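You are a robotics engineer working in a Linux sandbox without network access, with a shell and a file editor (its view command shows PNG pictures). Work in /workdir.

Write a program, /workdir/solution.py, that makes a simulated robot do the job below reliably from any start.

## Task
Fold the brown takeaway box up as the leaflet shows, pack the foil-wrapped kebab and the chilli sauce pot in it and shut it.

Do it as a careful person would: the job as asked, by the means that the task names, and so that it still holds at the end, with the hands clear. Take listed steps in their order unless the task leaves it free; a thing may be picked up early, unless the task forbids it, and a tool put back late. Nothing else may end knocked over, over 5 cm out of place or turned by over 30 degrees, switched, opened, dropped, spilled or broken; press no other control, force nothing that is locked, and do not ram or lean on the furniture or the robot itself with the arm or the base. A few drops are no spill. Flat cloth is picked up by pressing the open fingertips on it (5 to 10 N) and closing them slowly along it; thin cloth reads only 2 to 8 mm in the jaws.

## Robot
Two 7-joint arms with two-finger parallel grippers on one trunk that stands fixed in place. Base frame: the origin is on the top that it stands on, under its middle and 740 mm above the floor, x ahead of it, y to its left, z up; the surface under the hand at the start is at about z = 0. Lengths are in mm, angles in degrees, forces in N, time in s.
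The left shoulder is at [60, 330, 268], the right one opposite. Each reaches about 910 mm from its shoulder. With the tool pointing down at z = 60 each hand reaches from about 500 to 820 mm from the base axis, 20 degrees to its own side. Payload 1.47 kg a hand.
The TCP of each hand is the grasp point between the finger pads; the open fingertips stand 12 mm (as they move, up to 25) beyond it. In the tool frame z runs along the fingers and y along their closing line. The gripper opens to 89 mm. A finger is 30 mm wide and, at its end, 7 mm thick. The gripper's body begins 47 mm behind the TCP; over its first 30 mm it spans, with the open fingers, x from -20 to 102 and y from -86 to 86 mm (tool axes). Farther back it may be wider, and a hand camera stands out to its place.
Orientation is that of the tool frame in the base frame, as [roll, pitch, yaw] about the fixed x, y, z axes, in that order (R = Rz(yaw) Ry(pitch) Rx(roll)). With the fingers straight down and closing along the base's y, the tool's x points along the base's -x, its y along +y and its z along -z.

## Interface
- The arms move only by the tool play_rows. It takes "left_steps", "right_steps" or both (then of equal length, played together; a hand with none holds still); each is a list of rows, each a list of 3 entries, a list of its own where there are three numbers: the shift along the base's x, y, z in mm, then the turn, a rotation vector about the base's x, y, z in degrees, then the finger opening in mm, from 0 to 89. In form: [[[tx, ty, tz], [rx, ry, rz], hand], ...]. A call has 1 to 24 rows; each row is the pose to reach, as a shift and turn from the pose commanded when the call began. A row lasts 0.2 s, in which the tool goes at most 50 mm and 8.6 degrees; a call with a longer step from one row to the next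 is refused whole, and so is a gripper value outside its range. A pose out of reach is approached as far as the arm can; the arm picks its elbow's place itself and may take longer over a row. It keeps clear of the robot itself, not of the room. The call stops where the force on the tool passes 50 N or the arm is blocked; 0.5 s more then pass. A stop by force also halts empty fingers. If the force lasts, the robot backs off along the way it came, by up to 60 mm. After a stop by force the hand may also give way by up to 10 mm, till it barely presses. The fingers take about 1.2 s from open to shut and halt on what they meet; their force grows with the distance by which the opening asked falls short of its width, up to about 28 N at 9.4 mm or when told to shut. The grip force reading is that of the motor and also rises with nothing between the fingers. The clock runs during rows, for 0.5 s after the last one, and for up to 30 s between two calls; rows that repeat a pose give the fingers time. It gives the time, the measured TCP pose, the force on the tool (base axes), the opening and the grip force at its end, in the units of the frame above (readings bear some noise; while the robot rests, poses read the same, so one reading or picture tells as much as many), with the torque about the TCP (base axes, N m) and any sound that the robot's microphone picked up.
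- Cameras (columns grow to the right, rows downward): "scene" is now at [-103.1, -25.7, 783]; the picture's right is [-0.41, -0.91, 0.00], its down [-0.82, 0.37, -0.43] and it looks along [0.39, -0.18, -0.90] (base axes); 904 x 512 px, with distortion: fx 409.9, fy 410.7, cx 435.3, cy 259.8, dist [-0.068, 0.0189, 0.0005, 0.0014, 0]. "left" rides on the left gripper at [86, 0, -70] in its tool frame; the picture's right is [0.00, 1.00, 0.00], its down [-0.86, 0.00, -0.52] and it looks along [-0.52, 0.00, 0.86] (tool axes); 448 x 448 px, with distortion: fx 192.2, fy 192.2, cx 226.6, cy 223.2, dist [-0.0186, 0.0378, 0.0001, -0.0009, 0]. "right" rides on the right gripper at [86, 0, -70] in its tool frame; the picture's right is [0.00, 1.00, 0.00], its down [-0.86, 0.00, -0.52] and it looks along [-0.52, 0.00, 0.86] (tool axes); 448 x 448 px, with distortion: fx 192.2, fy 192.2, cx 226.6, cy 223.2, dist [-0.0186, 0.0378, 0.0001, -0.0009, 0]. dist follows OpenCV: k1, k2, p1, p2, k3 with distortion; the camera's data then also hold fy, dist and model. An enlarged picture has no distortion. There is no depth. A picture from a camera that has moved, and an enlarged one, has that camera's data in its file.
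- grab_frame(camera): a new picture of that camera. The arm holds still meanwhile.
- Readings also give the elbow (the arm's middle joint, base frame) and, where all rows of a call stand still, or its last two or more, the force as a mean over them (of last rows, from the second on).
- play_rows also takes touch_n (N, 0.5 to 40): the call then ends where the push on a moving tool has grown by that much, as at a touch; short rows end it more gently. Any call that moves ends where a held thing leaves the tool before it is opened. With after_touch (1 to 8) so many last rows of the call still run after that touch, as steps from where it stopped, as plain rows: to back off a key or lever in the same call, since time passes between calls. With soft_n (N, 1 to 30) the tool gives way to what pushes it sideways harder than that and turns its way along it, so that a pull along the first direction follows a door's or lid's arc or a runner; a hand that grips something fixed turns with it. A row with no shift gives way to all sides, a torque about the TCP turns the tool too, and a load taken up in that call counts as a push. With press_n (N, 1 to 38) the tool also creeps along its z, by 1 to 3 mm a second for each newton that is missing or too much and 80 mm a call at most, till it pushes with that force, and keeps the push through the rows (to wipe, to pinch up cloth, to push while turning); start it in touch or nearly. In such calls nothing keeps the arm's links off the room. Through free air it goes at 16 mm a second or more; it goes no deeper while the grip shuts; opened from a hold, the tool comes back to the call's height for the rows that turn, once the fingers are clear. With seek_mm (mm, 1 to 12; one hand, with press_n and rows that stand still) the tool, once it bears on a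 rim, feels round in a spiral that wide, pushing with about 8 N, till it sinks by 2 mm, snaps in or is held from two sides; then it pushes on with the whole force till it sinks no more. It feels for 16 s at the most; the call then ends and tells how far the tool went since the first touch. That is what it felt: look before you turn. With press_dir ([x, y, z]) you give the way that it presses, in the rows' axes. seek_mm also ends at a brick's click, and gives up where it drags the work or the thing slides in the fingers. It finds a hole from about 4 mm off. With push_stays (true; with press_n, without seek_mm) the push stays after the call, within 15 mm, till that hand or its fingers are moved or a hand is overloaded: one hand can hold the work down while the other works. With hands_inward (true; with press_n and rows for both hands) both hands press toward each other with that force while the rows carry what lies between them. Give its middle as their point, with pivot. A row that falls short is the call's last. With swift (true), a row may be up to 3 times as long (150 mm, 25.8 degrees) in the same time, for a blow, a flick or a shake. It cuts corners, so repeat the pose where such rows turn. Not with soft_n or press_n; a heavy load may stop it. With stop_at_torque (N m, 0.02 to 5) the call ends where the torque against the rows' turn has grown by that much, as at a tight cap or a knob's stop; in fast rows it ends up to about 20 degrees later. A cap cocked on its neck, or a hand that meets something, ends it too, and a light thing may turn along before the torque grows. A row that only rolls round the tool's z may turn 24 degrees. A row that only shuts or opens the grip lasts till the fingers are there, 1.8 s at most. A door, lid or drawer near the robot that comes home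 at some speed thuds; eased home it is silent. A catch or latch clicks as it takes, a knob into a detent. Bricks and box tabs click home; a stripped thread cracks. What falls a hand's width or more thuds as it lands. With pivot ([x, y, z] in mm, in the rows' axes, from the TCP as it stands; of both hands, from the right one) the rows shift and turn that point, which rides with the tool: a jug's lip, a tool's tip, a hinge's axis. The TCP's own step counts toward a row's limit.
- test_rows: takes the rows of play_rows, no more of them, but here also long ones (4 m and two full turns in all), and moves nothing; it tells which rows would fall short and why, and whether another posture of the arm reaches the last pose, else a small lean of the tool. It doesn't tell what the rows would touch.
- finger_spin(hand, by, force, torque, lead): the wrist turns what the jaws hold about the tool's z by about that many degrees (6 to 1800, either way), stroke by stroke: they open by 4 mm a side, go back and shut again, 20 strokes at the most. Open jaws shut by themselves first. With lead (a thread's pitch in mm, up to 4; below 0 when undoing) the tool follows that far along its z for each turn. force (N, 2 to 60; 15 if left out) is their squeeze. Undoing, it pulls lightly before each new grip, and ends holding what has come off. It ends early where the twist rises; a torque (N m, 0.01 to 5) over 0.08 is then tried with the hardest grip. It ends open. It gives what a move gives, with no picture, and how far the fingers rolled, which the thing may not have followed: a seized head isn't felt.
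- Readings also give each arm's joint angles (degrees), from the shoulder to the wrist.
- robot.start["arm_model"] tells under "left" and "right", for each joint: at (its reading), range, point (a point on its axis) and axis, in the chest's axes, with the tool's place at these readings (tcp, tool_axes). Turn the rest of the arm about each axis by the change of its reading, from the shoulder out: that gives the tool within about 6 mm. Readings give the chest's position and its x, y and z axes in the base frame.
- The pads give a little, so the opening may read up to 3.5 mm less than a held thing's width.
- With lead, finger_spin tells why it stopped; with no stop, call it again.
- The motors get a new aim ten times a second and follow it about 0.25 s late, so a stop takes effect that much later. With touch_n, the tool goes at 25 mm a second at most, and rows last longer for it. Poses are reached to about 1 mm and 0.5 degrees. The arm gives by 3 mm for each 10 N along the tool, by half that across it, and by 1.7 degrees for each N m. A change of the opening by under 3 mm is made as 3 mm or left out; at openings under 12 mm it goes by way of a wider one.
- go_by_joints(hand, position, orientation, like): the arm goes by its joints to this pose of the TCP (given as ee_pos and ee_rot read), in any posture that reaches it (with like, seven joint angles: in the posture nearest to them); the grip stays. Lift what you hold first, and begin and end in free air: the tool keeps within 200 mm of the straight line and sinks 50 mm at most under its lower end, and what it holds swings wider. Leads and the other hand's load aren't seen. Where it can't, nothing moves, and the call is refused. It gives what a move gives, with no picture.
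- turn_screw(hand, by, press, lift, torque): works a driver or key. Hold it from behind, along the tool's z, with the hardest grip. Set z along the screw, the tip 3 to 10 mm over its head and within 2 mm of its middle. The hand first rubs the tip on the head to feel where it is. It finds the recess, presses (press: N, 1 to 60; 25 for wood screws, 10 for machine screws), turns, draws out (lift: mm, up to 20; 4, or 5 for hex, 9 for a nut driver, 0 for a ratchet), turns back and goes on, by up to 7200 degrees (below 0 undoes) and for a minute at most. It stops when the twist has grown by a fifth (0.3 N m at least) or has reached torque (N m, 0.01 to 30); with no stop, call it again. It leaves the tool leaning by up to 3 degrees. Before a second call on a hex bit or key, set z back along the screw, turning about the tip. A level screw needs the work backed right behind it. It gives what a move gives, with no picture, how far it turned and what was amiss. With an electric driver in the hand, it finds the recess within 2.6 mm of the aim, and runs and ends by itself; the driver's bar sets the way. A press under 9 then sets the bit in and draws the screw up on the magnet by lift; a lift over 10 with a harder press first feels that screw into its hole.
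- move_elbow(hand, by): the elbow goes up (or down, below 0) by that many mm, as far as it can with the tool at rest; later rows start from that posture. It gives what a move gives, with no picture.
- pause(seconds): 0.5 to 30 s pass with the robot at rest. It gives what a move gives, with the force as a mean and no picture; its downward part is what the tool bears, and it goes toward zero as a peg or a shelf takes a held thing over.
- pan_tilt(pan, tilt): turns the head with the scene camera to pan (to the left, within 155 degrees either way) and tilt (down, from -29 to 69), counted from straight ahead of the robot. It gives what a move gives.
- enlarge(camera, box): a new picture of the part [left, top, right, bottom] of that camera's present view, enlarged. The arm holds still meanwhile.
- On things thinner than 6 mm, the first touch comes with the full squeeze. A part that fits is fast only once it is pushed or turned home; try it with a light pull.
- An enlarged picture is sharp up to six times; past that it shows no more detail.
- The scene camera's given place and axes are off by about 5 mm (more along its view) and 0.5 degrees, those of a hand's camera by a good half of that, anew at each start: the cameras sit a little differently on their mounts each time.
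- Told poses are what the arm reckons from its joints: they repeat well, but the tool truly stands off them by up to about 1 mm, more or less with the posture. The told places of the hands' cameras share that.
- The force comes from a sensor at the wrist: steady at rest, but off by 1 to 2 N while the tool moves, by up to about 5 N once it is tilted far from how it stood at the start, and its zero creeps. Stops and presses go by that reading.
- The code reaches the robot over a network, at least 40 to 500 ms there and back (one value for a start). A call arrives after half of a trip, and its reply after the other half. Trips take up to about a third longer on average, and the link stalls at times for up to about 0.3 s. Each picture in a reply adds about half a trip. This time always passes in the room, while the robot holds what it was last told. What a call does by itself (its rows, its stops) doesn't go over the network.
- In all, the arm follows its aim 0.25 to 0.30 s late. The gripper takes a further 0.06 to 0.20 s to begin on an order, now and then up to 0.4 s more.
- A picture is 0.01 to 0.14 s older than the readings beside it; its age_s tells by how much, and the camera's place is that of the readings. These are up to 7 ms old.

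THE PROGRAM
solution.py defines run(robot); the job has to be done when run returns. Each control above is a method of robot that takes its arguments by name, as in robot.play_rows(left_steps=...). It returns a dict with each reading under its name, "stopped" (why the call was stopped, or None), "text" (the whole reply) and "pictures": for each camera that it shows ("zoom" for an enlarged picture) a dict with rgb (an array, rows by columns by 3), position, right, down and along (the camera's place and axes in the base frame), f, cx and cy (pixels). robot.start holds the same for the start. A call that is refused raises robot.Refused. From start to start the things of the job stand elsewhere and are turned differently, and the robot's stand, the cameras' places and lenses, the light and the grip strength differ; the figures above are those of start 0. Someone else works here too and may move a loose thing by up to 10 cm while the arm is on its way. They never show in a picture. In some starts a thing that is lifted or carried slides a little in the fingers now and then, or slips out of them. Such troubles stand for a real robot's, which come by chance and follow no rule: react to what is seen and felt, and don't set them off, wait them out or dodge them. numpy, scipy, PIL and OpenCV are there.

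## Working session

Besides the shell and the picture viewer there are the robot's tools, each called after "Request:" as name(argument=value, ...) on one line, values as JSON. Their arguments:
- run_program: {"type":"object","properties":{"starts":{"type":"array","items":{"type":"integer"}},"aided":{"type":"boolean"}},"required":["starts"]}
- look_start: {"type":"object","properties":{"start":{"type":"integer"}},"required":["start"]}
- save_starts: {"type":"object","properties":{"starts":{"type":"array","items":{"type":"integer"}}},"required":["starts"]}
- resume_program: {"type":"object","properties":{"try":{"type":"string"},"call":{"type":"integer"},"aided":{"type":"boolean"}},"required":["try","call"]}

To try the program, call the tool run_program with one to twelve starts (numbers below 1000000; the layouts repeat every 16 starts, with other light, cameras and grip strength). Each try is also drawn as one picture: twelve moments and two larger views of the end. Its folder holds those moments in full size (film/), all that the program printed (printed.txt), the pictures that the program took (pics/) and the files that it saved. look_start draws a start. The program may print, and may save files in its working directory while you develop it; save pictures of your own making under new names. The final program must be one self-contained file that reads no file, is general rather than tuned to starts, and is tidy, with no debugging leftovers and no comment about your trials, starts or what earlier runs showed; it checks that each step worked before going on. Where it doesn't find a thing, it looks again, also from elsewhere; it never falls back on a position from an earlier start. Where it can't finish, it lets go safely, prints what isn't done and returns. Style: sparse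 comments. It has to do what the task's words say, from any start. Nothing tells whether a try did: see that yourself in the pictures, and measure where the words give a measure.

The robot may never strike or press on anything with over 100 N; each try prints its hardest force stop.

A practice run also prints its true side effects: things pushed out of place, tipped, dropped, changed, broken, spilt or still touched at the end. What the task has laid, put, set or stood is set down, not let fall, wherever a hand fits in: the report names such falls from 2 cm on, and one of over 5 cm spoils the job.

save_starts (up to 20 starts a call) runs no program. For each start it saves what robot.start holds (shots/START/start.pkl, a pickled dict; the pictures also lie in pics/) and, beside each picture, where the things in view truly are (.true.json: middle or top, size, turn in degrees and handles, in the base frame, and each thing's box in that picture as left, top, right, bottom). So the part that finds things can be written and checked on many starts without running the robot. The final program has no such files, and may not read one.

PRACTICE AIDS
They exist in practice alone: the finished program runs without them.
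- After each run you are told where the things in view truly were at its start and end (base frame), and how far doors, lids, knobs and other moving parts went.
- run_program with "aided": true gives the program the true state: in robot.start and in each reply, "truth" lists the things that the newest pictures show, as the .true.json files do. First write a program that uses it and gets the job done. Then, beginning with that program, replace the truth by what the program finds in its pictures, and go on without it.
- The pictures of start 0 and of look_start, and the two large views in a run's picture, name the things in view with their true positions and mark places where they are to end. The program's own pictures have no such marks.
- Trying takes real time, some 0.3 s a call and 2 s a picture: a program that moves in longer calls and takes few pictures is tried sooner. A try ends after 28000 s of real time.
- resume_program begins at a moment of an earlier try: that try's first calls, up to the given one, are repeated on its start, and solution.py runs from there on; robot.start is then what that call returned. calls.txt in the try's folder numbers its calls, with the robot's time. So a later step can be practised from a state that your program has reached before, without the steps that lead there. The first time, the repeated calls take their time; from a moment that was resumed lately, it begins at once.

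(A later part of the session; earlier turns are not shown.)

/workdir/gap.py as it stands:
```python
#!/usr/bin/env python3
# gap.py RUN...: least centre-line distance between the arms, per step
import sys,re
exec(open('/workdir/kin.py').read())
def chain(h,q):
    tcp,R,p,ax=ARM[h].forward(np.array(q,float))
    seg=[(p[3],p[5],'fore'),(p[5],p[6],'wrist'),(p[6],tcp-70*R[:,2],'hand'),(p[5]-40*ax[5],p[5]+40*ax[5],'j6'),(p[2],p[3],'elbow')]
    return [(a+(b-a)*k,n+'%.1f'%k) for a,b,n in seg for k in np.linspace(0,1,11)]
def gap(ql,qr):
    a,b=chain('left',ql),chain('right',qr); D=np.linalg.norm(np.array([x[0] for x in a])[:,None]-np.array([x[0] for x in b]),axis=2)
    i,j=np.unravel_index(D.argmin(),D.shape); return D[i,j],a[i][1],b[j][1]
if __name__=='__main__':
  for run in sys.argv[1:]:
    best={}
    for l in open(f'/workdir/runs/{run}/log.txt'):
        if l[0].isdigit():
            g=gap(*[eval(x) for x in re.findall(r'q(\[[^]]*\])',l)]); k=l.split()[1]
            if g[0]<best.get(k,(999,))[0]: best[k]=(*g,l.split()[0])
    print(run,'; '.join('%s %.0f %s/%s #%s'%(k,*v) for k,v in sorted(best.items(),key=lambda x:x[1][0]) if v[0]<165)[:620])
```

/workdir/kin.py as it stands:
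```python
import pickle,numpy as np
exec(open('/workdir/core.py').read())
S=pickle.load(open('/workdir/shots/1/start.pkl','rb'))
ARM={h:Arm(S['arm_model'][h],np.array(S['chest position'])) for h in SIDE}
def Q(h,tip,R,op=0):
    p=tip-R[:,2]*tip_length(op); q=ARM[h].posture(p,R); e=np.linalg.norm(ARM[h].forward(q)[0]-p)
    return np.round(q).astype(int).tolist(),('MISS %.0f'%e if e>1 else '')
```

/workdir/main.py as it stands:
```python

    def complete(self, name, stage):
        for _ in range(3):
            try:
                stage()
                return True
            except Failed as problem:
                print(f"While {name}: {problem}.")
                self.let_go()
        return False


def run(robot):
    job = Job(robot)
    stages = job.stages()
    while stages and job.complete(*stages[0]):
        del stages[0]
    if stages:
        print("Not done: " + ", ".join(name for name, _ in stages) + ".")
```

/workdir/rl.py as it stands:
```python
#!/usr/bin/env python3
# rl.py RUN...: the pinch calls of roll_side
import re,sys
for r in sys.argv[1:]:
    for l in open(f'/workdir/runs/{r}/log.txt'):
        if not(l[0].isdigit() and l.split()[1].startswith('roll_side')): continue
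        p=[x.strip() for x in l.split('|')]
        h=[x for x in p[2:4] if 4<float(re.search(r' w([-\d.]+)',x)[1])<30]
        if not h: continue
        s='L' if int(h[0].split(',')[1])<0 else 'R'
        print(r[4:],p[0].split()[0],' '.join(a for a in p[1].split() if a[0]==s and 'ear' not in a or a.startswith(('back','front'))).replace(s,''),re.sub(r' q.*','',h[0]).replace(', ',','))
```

Request:
resume_program(try="056_start7", call=179, aided=true)

```text
start 7: the program ran to its end; ended at 485 s after 21 calls; force stops 0; side effects: tk box front is still touched; picture: runs/061_start7/film.png
truly, at the start (base frame, mm): brown takeaway box middle [222.0, 207.0, 1.0], turned 99.0 degrees; foil-wrapped kebab middle [171.0, -240.0, 15.0], turned -18.0 degrees; brown takeaway box inside top [218.0, 206.0, 2.0], turned 99.0 degrees; chilli sauce pot middle [156.0, 563.0, 14.0], turned -7.0 degrees; pickle pot middle [85.0, 490.0, 14.0], turned 90.0 degrees; brown takeaway box left front ear middle [332.0, 96.0, 1.0], turned to -0.0 degrees (shut 90.0, open 0.0); brown takeaway box left wall top middle [247.0, 46.0, 1.0], turned to 0.0 degrees (shut 90.0, open 0.0); brown takeaway box left inner wall middle [252.0, 14.0, 1.0], turned to 0.0 degrees (shut 90.0, open 0.0); brown takeaway box front wall middle [314.0, 221.0, 1.0], turned to 0.0 degrees (shut 90.0, open 0.0); brown takeaway box left outer wall middle [242.0, 78.0, 1.0], turned to 0.0 degrees (shut 90.0, open 0.0); garlic sauce pot middle [285.0, 490.0, 14.0], turned 90.0 degrees; brown takeaway box right inner wall middle [192.0, 400.0, 1.0], turned to 0.0 degrees (shut 90.0, open 0.0); brown takeaway box right wall top middle [197.0, 368.0, 1.0], turned to 0.0 degrees (shut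 90.0, open 0.0); brown takeaway box left back ear middle [150.0, 68.0, 1.0], turned to 0.0 degrees (shut 90.0, open 0.0); brown takeaway box right back ear middle [111.0, 318.0, 1.0], turned to 0.0 degrees (shut 90.0, open 0.0); brown takeaway box right outer wall middle [202.0, 336.0, 1.0], turned to 0.0 degrees (shut 90.0, open 0.0)
truly, at the end (base frame, mm): brown takeaway box middle [344.0, -29.0, 1.0], turned -105.0 degrees; foil-wrapped kebab middle [171.0, -240.0, 15.0], turned -18.0 degrees; brown takeaway box inside top [348.0, -30.0, 2.0], turned -105.0 degrees; chilli sauce pot middle [156.0, 563.0, 14.0], turned -7.0 degrees; brown takeaway box right front ear middle [285.0, -115.0, 30.0], turned to 89.8 degrees (shut 90.0, open 0.0); brown takeaway box front wall middle [283.0, -12.0, 31.0], turned to 89.7 degrees (shut 90.0, open 0.0); brown takeaway box right outer wall middle [310.0, -155.0, 1.0], turned to 0.2 degrees (shut 90.0, open 0.0); brown takeaway box right back ear middle [353.0, -133.0, 30.0], turned to 90.0 degrees (shut 90.0, open 0.0); brown takeaway box right wall top middle [302.0, -186.0, 1.0], turned to -0.2 degrees (shut 90.0, open 0.0); brown takeaway box back wall middle [406.0, -45.0, 31.0], turned to 89.8 degrees (shut 90.0, open 0.0); brown takeaway box right inner wall middle [294.0, -217.0, 1.0], turned to 0.1 degrees (shut 90.0, open 0.0); brown takeaway box lid middle [402.0, -44.0, 123.0], turned to 3.4 degrees (shut 90.0, open 0.0); brown takeaway box left front ear middle [336.0, 76.0, 30.0], turned to 89.6 degrees (shut 90.0, open 0.0); brown takeaway box left inner wall middle [369.0, 64.0, 32.0], turned to 90.2 degrees (shut 90.0, open 0.0); brown takeaway box left wall top middle [370.0, 67.0, 61.0], turned to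 89.1 degrees (shut 90.0, open 0.0); brown takeaway box left outer wall middle [370.0, 69.0, 31.0], turned to 89.6 degrees (shut 90.0, open 0.0)
truly, parts that move: brown takeaway box left front ear turns from 90 (shut) to 0 (open) degrees: -0 at the start, -0 to 92.2 on the way, 89.6 at the end; brown takeaway box left wall top turns from 90 (shut) to 0 (open) degrees: 0 at the start, 0 to 103.4 on the way, 89.1 at the end; brown takeaway box left inner wall turns from 90 (shut) to 0 (open) degrees: 0 at the start, 0 to 104.9 on the way, 90.2 at the end; brown takeaway box front wall turns from 90 (shut) to 0 (open) degrees: 0 at the start, 0 to 89.9 on the way, 89.7 at the end; brown takeaway box left outer wall turns from 90 (shut) to 0 (open) degrees: 0 at the start, 0 to 90.4 on the way, 89.6 at the end; brown takeaway box right inner wall turns from 90 (shut) to 0 (open) degrees: 0 at the start, 0 to 0.1 on the way, 0.1 at the end; brown takeaway box right wall top turns from 90 (shut) to 0 (open) degrees: 0 at the start, -0.2 to 0 on the way, -0.2 at the end; brown takeaway box left back ear turns from 90 (shut) to 0 (open) degrees: 0 at the start, 0 to 92.9 on the way, 89.6 at the end
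{'front': 'right'}
done 2 90 back=90 front=90 Linner=90 Louter=90 Lwalltop=89 lid=3 l [81.1, -364.5, 300.1] f[0.1, 0.4, -0.1] w0.0
```

```bash
cd /workdir
./mk.py
```

```text
(no output)
```

Request:
run_program(starts=[13,14,4,8], aided=true)

```text
start 13: the program ran to its end; ended at 535 s after 237 calls; force stops 0; side effects: none; picture: runs/062_start13/film.png
truly, at the start (base frame, mm): brown takeaway box middle [159.0, 113.0, 1.0], turned 81.0 degrees; foil-wrapped kebab middle [184.0, -204.0, 15.0], turned 149.0 degrees; brown takeaway box inside top [155.0, 114.0, 2.0], turned 81.0 degrees; chilli sauce pot middle [178.0, 561.0, 14.0], turned -80.0 degrees; brown takeaway box front wall middle [251.0, 99.0, 1.0], turned to 0.0 degrees (shut 90.0, open 0.0); brown takeaway box left front ear middle [230.0, -26.0, 1.0], turned to -0.0 degrees (shut 90.0, open 0.0); pickle pot middle [35.0, 440.0, 14.0], turned 90.0 degrees; brown takeaway box right front ear middle [270.0, 224.0, 1.0], turned to -0.0 degrees (shut 90.0, open 0.0); garlic sauce pot middle [235.0, 440.0, 14.0], turned 90.0 degrees; brown takeaway box left outer wall middle [138.0, -16.0, 1.0], turned to 0.0 degrees (shut 90.0, open 0.0); brown takeaway box left wall top middle [133.0, -48.0, 1.0], turned to 0.0 degrees (shut 90.0, open 0.0); brown takeaway box right outer wall middle [179.0, 243.0, 1.0], turned to 0.0 degrees (shut 90.0, open 0.0); brown takeaway box left inner wall middle [128.0, -79.0, 1.0], turned to 0.0 degrees (shut 90.0, open 0.0); brown takeaway box right wall top middle [185.0, 275.0, 1.0], turned to 0.0 degrees (shut 90.0, open 0.0)
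truly, at the end (base frame, mm): brown takeaway box middle [296.0, -59.0, 1.0], turned -105.0 degrees; foil-wrapped kebab middle [295.0, -385.0, 15.0], turned -90.0 degrees; brown takeaway box inside top [300.0, -60.0, 2.0], turned -105.0 degrees; chilli sauce pot middle [178.0, 561.0, 14.0], turned -80.0 degrees; brown takeaway box right lid wing middle [347.0, -192.0, 124.0], turned to 0.2 degrees (shut 90.0, open 0.0); brown takeaway box tuck flap middle [389.0, -84.0, 210.0], turned to 0.7 degrees (shut 90.0, open 0.0); brown takeaway box lid middle [377.0, -81.0, 122.0], turned to 2.2 degrees (shut 90.0, open 0.0); brown takeaway box right back ear middle [310.0, -165.0, 34.0], turned to 90.5 degrees (shut 90.0, open 0.0); garlic sauce pot middle [235.0, 440.0, 14.0], turned 90.0 degrees; brown takeaway box right inner wall middle [246.0, -248.0, 2.0], turned to 0.3 degrees (shut 90.0, open 0.0); brown takeaway box right wall top middle [254.0, -217.0, 2.0], turned to 0.2 degrees (shut 90.0, open 0.0); brown takeaway box right outer wall middle [262.0, -186.0, 1.0], turned to 0.6 degrees (shut 90.0, open 0.0); brown takeaway box left lid wing middle [404.0, 31.0, 124.0], turned to 7.5 degrees (shut 90.0, open 0.0); brown takeaway box right front ear middle [237.0, -145.0, 30.0], turned to 89.6 degrees (shut 90.0, open 0.0); brown takeaway box left inner wall middle [328.0, 58.0, 74.0], turned to 63.4 degrees (shut 90.0, open 0.0); brown takeaway box left wall top middle [333.0, 76.0, 49.0], turned to 16.7 degrees (shut 90.0, open 0.0)
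truly, parts that move: brown takeaway box front wall turns from 90 (shut) to 0 (open) degrees: 0 at the start, 0 to 150.8 on the way, 89.9 at the end; brown takeaway box left front ear turns from 90 (shut) to 0 (open) degrees: -0 at the start, -24.6 to 150.9 on the way, 88.1 at the end; brown takeaway box right front ear turns from 90 (shut) to 0 (open) degrees: -0 at the start, -24.6 to 150.8 on the way, 89.6 at the end; brown takeaway box left outer wall turns from 90 (shut) to 0 (open) degrees: 0 at the start, 0 to 90.4 on the way, 50.2 at the end; brown takeaway box left wall top turns from 90 (shut) to 0 (open) degrees: 0 at the start, 0 to 29.4 on the way, 16.7 at the end; brown takeaway box right outer wall turns from 90 (shut) to 0 (open) degrees: 0 at the start, -0.8 to 2 on the way, 0.6 at the end; brown takeaway box left inner wall turns from 90 (shut) to 0 (open) degrees: 0 at the start, 0 to 110.6 on the way, 63.4 at the end; brown takeaway box right wall top turns from 90 (shut) to 0 (open) degrees: 0 at the start, -0.2 to 0.3 on the way, 0.2 at the end
 #81 loc r 2.4 1.6 0.3 > 0.1 0.8 0.2 [0.61, 0.79, 0.65, 0.81, 0.62]
 #89 loc r 0.1 0.8 0.2 > 1.3 1.1 0.2 [0.62, 0.79, 0.61, 0.87, 0.63]
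!! 7 #189 the inner wall did not roll over @ lock_side back=80? front=90 Lbackear=89 Lfrontear=88 Linner=64 Llidwing=7 Louter=50 Lwalltop=17 lid=5? Rbackear=90 Rfrontear=90
 #212 loc l 0.1 2.0 -0.4 > 0.1 2.0 -0.4 [0.03, 0.97, 0.03, 1.0, 0.03]
!! 7 #212 the box was lost from sight @ locate back=80 front=90 Lbackear=89 Lfrontear=88 Linner=63 Llidwing=7? Louter=50? Lwalltop=17? Rbackear=90 Rfrontear=90
 #233 loc l 0.4 0.8 0.1 > 0.4 0.8 0.1 [0.0, 0.97, 0.03, 0.97, 0.0]
!! 7 #233 the box was lost from sight @ locate back=80 front=90 Lbackear=89 Lfrontear=88 Linner=63 Llidwing=7? Louter=50? Lwalltop=17? Rbackear=90 Rfrontear=90
GAVE UP

start 14: the program ran to its end; ended at 914 s after 351 calls; force stops 0; side effects: none; picture: runs/062_start14/film.png
truly, at the start (base frame, mm): brown takeaway box middle [227.0, 124.0, 1.0], turned 63.0 degrees; foil-wrapped kebab middle [92.0, -166.0, 15.0], turned -64.0 degrees; brown takeaway box inside top [223.0, 126.0, 2.0], turned 63.0 degrees; chilli sauce pot middle [281.0, 561.0, 14.0], turned -18.0 degrees; brown takeaway box front wall middle [310.0, 82.0, 1.0], turned to 0.0 degrees (shut 90.0, open 0.0); brown takeaway box right front ear middle [366.0, 196.0, 1.0], turned to -0.0 degrees (shut 90.0, open 0.0); pickle pot middle [85.0, 490.0, 14.0], turned 90.0 degrees; brown takeaway box left front ear middle [252.0, -30.0, 1.0], turned to -0.0 degrees (shut 90.0, open 0.0); brown takeaway box right outer wall middle [286.0, 241.0, 1.0], turned to 0.0 degrees (shut 90.0, open 0.0); brown takeaway box right wall top middle [300.0, 270.0, 1.0], turned to 0.0 degrees (shut 90.0, open 0.0); brown takeaway box right inner wall middle [314.0, 299.0, 1.0], turned to 0.0 degrees (shut 90.0, open 0.0); brown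 takeaway box left outer wall middle [168.0, 7.0, 1.0], turned to 0.0 degrees (shut 90.0, open 0.0); garlic sauce pot middle [285.0, 490.0, 14.0], turned 90.0 degrees; brown takeaway box left wall top middle [153.0, -22.0, 1.0], turned to 0.0 degrees (shut 90.0, open 0.0); brown takeaway box back wall middle [143.0, 166.0, 1.0], turned to -0.0 degrees (shut 90.0, open 0.0); brown takeaway box right back ear middle [202.0, 279.0, 1.0], turned to 0.0 degrees (shut 90.0, open 0.0)
truly, at the end (base frame, mm): garlic sauce pot middle [285.0, 490.0, 14.0], turned 90.0 degrees; brown takeaway box right wall top middle [292.0, -98.0, 61.0], turned to 88.2 degrees (shut 90.0, open 0.0); brown takeaway box left wall top middle [297.0, 99.0, 61.0], turned to 88.9 degrees (shut 90.0, open 0.0); brown takeaway box right outer wall middle [292.0, -100.0, 31.0], turned to 89.6 degrees (shut 90.0, open 0.0); brown takeaway box right inner wall middle [292.0, -95.0, 32.0], turned to 91.1 degrees (shut 90.0, open 0.0); brown takeaway box right lid wing middle [291.0, -90.0, 36.0], turned to 94.0 degrees (shut 90.0, open 0.0); brown takeaway box left outer wall middle [297.0, 102.0, 31.0], turned to 89.6 degrees (shut 90.0, open 0.0); brown takeaway box left lid wing middle [295.0, 92.0, 36.0], turned to 93.8 degrees (shut 90.0, open 0.0); brown takeaway box left inner wall middle [297.0, 97.0, 32.0], turned to 90.5 degrees (shut 90.0, open 0.0); brown takeaway box right front ear middle [257.0, -97.0, 30.0], turned to 89.6 degrees (shut 90.0, open 0.0); brown takeaway box left front ear middle [261.0, 100.0, 30.0], turned to 89.6 degrees (shut 90.0, open 0.0); brown takeaway box lid middle [294.0, 1.0, 59.0], turned to 90.9 degrees (shut 90.0, open 0.0); pickle pot middle [85.0, 490.0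, 14.0], turned 90.0 degrees; brown takeaway box back wall middle [357.0, -1.0, 31.0], turned to 91.0 degrees (shut 90.0, open 0.0)
truly, parts that move: brown takeaway box front wall turns from 90 (shut) to 0 (open) degrees: 0 at the start, -0.1 to 149.7 on the way, 89.4 at the end; brown takeaway box right front ear turns from 90 (shut) to 0 (open) degrees: -0 at the start, -21.4 to 151.8 on the way, 89.6 at the end; brown takeaway box left front ear turns from 90 (shut) to 0 (open) degrees: -0 at the start, -21.4 to 151.5 on the way, 89.6 at the end; brown takeaway box right outer wall turns from 90 (shut) to 0 (open) degrees: 0 at the start, -1.6 to 90.4 on the way, 89.6 at the end; brown takeaway box right wall top turns from 90 (shut) to 0 (open) degrees: 0 at the start, -0.2 to 100.9 on the way, 88.2 at the end; brown takeaway box right inner wall turns from 90 (shut) to 0 (open) degrees: 0 at the start, 0 to 106 on the way, 91.1 at the end; brown takeaway box left outer wall turns from 90 (shut) to 0 (open) degrees: 0 at the start, 0 to 90.4 on the way, 89.6 at the end; brown takeaway box left wall top turns from 90 (shut) to 0 (open) degrees: 0 at the start, 0 to 100.5 on the way, 88.9 at the end
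 #217 loc r -0.3 -0.1 -0.2 > 0.2 6.6 -0.1 [0.98]
DONE #351 t912

start 4: the program ran to its end; ended at 1076 s after 511 calls; force stops 0; side effects: none; picture: runs/062_start4/film.png
truly, at the start (base frame, mm): brown takeaway box middle [233.0, 170.0, 1.0], turned 65.0 degrees; foil-wrapped kebab middle [200.0, -164.0, 15.0], turned 83.0 degrees; brown takeaway box inside top [229.0, 171.0, 2.0], turned 65.0 degrees; chilli sauce pot middle [187.0, 456.0, 14.0], turned 82.0 degrees; brown takeaway box front wall middle [317.0, 130.0, 1.0], turned to 0.0 degrees (shut 90.0, open 0.0); brown takeaway box right front ear middle [370.0, 246.0, 1.0], turned to -0.0 degrees (shut 90.0, open 0.0); brown takeaway box left front ear middle [263.0, 16.0, 1.0], turned to -0.0 degrees (shut 90.0, open 0.0); pickle pot middle [85.0, 490.0, 14.0], turned 90.0 degrees; brown takeaway box right outer wall middle [288.0, 288.0, 1.0], turned to 0.0 degrees (shut 90.0, open 0.0); brown takeaway box right wall top middle [302.0, 318.0, 1.0], turned to 0.0 degrees (shut 90.0, open 0.0); brown takeaway box left outer wall middle [177.0, 51.0, 1.0], turned to 0.0 degrees (shut 90.0, open 0.0); brown takeaway box right inner wall middle [315.0, 347.0, 1.0], turned to 0.0 degrees (shut 90.0, open 0.0); brown takeaway box left wall top middle [164.0, 22.0, 1.0], turned to 0.0 degrees (shut 90.0, open 0.0); garlic sauce pot middle [285.0, 490.0, 14.0], turned 90.0 degrees; brown takeaway box left inner wall middle [150.0, -7.0, 1.0], turned to 0.0 degrees (shut 90.0, open 0.0); brown takeaway box back wall middle [148.0, 209.0, 1.0], turned to -0.0 degrees (shut 90.0, open 0.0)
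truly, at the end (base frame, mm): brown takeaway box middle [300.0, 2.0, 1.0], turned -90.0 degrees; foil-wrapped kebab middle [282.0, 1.0, 17.0], turned 90.0 degrees; brown takeaway box inside top [304.0, 2.0, 2.0], turned -90.0 degrees; chilli sauce pot middle [297.0, 152.0, 14.0], turned 149.0 degrees; brown takeaway box left lid wing middle [360.0, 118.0, 126.0], turned to 1.4 degrees (shut 90.0, open 0.0); brown takeaway box right lid wing middle [361.0, -113.0, 126.0], turned to 1.2 degrees (shut 90.0, open 0.0); garlic sauce pot middle [285.0, 490.0, 14.0], turned 90.0 degrees; brown takeaway box tuck flap middle [358.0, 3.0, 213.0], turned to 0.7 degrees (shut 90.0, open 0.0); brown takeaway box left wall top middle [300.0, 101.0, 61.0], turned to 87.7 degrees (shut 90.0, open 0.0); brown takeaway box right wall top middle [300.0, -96.0, 61.0], turned to 87.8 degrees (shut 90.0, open 0.0); brown takeaway box left outer wall middle [300.0, 104.0, 31.0], turned to 89.6 degrees (shut 90.0, open 0.0); brown takeaway box right outer wall middle [300.0, -99.0, 31.0], turned to 89.6 degrees (shut 90.0, open 0.0); brown takeaway box left inner wall middle [300.0, 98.0, 32.0], turned to 91.6 degrees (shut 90.0, open 0.0); brown takeaway box right inner wall middle [300.0, -94.0, 32.0], turned to 92.2 degrees (shut 90.0, open 0.0); brown takeaway box left front ear middle [264.0, 101.0, 30.0], turned to 89.6 degrees (shut 90.0, open 0.0); brown takeaway box right front ear middle [265.0, -96.0, 30.0], turned to 89.6 degrees (shut 90.0, open 0.0)
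truly, parts that move: brown takeaway box front wall turns from 90 (shut) to 0 (open) degrees: 0 at the start, -0.3 to 150.6 on the way, 89.7 at the end; brown takeaway box right front ear turns from 90 (shut) to 0 (open) degrees: -0 at the start, -23.9 to 152.2 on the way, 89.6 at the end; brown takeaway box left front ear turns from 90 (shut) to 0 (open) degrees: -0 at the start, -23.9 to 150.9 on the way, 89.6 at the end; brown takeaway box right outer wall turns from 90 (shut) to 0 (open) degrees: 0 at the start, -1.1 to 90.4 on the way, 89.6 at the end; brown takeaway box right wall top turns from 90 (shut) to 0 (open) degrees: 0 at the start, -0.2 to 102 on the way, 87.8 at the end; brown takeaway box left outer wall turns from 90 (shut) to 0 (open) degrees: 0 at the start, -0.1 to 90.4 on the way, 89.6 at the end; brown takeaway box right inner wall turns from 90 (shut) to 0 (open) degrees: 0 at the start, 0 to 105.9 on the way, 92.2 at the end; brown takeaway box left wall top turns from 90 (shut) to 0 (open) degrees: 0 at the start, 0 to 102.2 on the way, 87.7 at the end
 #215 loc r 0.7 0.1 0.0 > 0.4 6.5 0.3 [0.99]
The chilli sauce pot slipped from the fingers.
The chilli sauce pot slipped from the fingers.
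   [336] right hand would fall short: row 6 (row 6: the arm would meet the other arm; short by 31.0 mm and 17.0 degrees; another posture of the arm reaches the last pose)
!! 10 #371 the chilli sauce pot could not be picked up @ pick back=90? front=90? Lbackear=90? Lfrontear=90 Linner=92 Louter=90 Lwalltop=88 Rbackear=90? Rfrontear=90 Rinner=92 Router=90 Rwalltop=88
   [401] right hand would fall short: row 6 (row 6: the arm would meet the other arm; short by 32.0 mm and 18.0 degrees; another posture of the arm reaches the last pose)
   [415] right hand would fall short: row 6 (row 6: the arm would meet the other arm; short by 34.0 mm and 19.0 degrees; another posture of the arm reaches the last pose)
   [429] right hand would fall short: row 6 (row 6: the arm would meet the other arm; short by 34.0 mm and 19.0 degrees; another posture of the arm reaches the last pose)
!! 10 #440 the chilli sauce pot could not be picked up @ pick back=90? front=90? Lbackear=90? Lfrontear=90 Linner=92 Louter=90 Lwalltop=88 Rbackear=90? Rfrontear=90 Rinner=92 Router=90 Rwalltop=88
   [446] right hand would fall short: row 6 (row 6: the arm would meet the other arm; short by 31.0 mm and 17.0 degrees; another posture of the arm reaches the last pose)
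   [448] right hand would fall short: row 6 (row 6: the arm would meet the other arm; short by 34.0 mm and 16.0 degrees; another posture of the arm reaches the last pose)
   [486] right hand would fall short: row 6 (row 6: the arm would meet the other arm; short by 32.0 mm and 18.0 degrees; another posture of the arm reaches the last pose)
   [500] right hand would fall short: row 6 (row 6: the arm would meet the other arm; short by 31.0 mm and 17.0 degrees; another posture of the arm reaches the last pose)
!! 10 #511 the chilli sauce pot could not be picked up @ pick back=90? front=90? Lbackear=90? Lfrontear=90 Linner=92 Louter=90 Lwalltop=88 Rbackear=90? Rfrontear=90 Rinner=92 Router=90 Rwalltop=88
GAVE UP

start 8: the program ran to its end; ended at 632 s after 300 calls; force stops 0; side effects: none; picture: runs/062_start8/film.png
truly, at the start (base frame, mm): brown takeaway box middle [217.0, -112.0, 1.0], turned 58.0 degrees; foil-wrapped kebab middle [285.0, -443.0, 15.0], turned 137.0 degrees; brown takeaway box inside top [213.0, -110.0, 2.0], turned 58.0 degrees; chilli sauce pot middle [171.0, 158.0, 14.0], turned -98.0 degrees; brown takeaway box right front ear middle [362.0, -53.0, 1.0], turned to -0.0 degrees (shut 90.0, open 0.0); brown takeaway box right outer wall middle [286.0, -1.0, 1.0], turned to 0.0 degrees (shut 90.0, open 0.0); brown takeaway box right wall top middle [303.0, 26.0, 1.0], turned to 0.0 degrees (shut 90.0, open 0.0); brown takeaway box front wall middle [296.0, -161.0, 1.0], turned to 0.0 degrees (shut 90.0, open 0.0); brown takeaway box right inner wall middle [320.0, 53.0, 1.0], turned to 0.0 degrees (shut 90.0, open 0.0); brown takeaway box right back ear middle [206.0, 44.0, 1.0], turned to 0.0 degrees (shut 90.0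, open 0.0); tea strainer middle [15.0, -965.0, 22.0], turned 90.0 degrees; brown takeaway box back wall middle [137.0, -63.0, 1.0], turned to -0.0 degrees (shut 90.0, open 0.0); brown takeaway box left front ear middle [228.0, -268.0, 1.0], turned to -0.0 degrees (shut 90.0, open 0.0); garlic sauce pot middle [285.0, 190.0, 14.0], turned 90.0 degrees; brown takeaway box left outer wall middle [148.0, -223.0, 1.0], turned to 0.0 degrees (shut 90.0, open 0.0); green teapot middle [125.0, -1040.0, 32.0], turned 100.0 degrees
truly, at the end (base frame, mm): brown takeaway box middle [186.0, -102.0, 1.0], turned -31.0 degrees; foil-wrapped kebab middle [176.0, -115.0, 17.0], turned -31.0 degrees; brown takeaway box inside top [188.0, -99.0, 2.0], turned -31.0 degrees; chilli sauce pot middle [334.0, -28.0, 14.0], turned 98.0 degrees; brown takeaway box right lid wing middle [313.0, -113.0, 125.0], turned to 1.5 degrees (shut 90.0, open 0.0); brown takeaway box right wall top middle [270.0, -153.0, 61.0], turned to 87.8 degrees (shut 90.0, open 0.0); brown takeaway box tuck flap middle [211.0, -60.0, 212.0], turned to 0.8 degrees (shut 90.0, open 0.0); garlic sauce pot middle [285.0, 190.0, 14.0], turned 90.0 degrees; brown takeaway box right front ear middle [252.0, -183.0, 29.0], turned to 89.6 degrees (shut 90.0, open 0.0); brown takeaway box right outer wall middle [272.0, -154.0, 31.0], turned to 89.6 degrees (shut 90.0, open 0.0); brown takeaway box right inner wall middle [268.0, -152.0, 32.0], turned to 91.5 degrees (shut 90.0, open 0.0); brown takeaway box right back ear middle [288.0, -123.0, 29.0], turned to 89.6 degrees (shut 90.0, open 0.0); brown takeaway box lid middle [215.0, -53.0, 123.0], turned to 3.4 degrees (shut 90.0, open 0.0); brown takeaway box front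 wall middle [153.0, -157.0, 31.0], turned to 90.0 degrees (shut 90.0, open 0.0); pickle pot middle [85.0, 190.0, 14.0], turned 90.0 degrees; brown takeaway box back wall middle [218.0, -48.0, 31.0], turned to 91.3 degrees (shut 90.0, open 0.0)
truly, parts that move: brown takeaway box right front ear turns from 90 (shut) to 0 (open) degrees: -0 at the start, -21.8 to 150 on the way, 89.6 at the end; brown takeaway box right outer wall turns from 90 (shut) to 0 (open) degrees: 0 at the start, 0 to 90.4 on the way, 89.6 at the end; brown takeaway box right wall top turns from 90 (shut) to 0 (open) degrees: 0 at the start, 0 to 103.3 on the way, 87.8 at the end; brown takeaway box front wall turns from 90 (shut) to 0 (open) degrees: 0 at the start, 0 to 149.9 on the way, 90 at the end; brown takeaway box right inner wall turns from 90 (shut) to 0 (open) degrees: 0 at the start, 0 to 105 on the way, 91.5 at the end; brown takeaway box right back ear turns from 90 (shut) to 0 (open) degrees: 0 at the start, -27.6 to 153.4 on the way, 89.6 at the end; brown takeaway box back wall turns from 90 (shut) to 0 (open) degrees: -0 at the start, -1.2 to 151.9 on the way, 91.3 at the end; brown takeaway box left front ear turns from 90 (shut) to 0 (open) degrees: -0 at the start, -21.8 to 153 on the way, 89.6 at the end
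 #214 loc l 0.1 0.1 0.2 > 0.3 -7.1 0.0 [0.94]
 #278 loc lr -123.1 60.1 -59.4 > -123.1 60.1 -59.4 [0.08, 0.65, 0.29, 0.64, 0.3]
!! 10 #278 the box was lost from sight @ locate back=91 front=90 Lbackear=90? Lfrontear=90? Linner=92? Louter=90? Lwalltop=88? lid=3 Rbackear=90 Rfrontear=90 Rinner=92 Router=90 Rwalltop=88
 #289 loc lr -123.1 60.1 -59.4 > -123.1 60.1 -59.4 [0.07, 0.65, 0.33, 0.67, 0.3]
!! 10 #289 the box was lost from sight @ locate back=91 front=90 Lbackear=90? Lfrontear=90? Linner=92? Louter=90? Lwalltop=88? lid=3 Rbackear=90 Rfrontear=90 Rinner=92 Router=90 Rwalltop=88
 #300 loc lr -123.1 60.1 -59.4 > -123.1 60.1 -59.4 [0.08, 0.67, 0.33, 0.64, 0.3]
!! 10 #300 the box was lost from sight @ locate back=91 front=90 Lbackear=90? Lfrontear=90? Linner=92? Louter=90? Lwalltop=88? lid=3 Rbackear=90 Rfrontear=90 Rinner=92 Router=90 Rwalltop=88
GAVE UP
```

```bash
cd /workdir && wc -l core.py vision.py steps.py job.py main.py dev.py && ls
```

```text
  298 core.py
  345 vision.py
  335 steps.py
  614 job.py
   19 main.py
  120 dev.py
 1731 total
__pycache__
cam.py
cl.py
coll.py
core.py
dev.py
dry.py
ev.sh
gap.py
job.py
kin.py
ld.py
lg.sh
lib0.py
main.py
mk.py
mk.sh
pics
rl.py
run.py
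runs
shots
solution.py
start0
steps.py
tmp
vision.py
```

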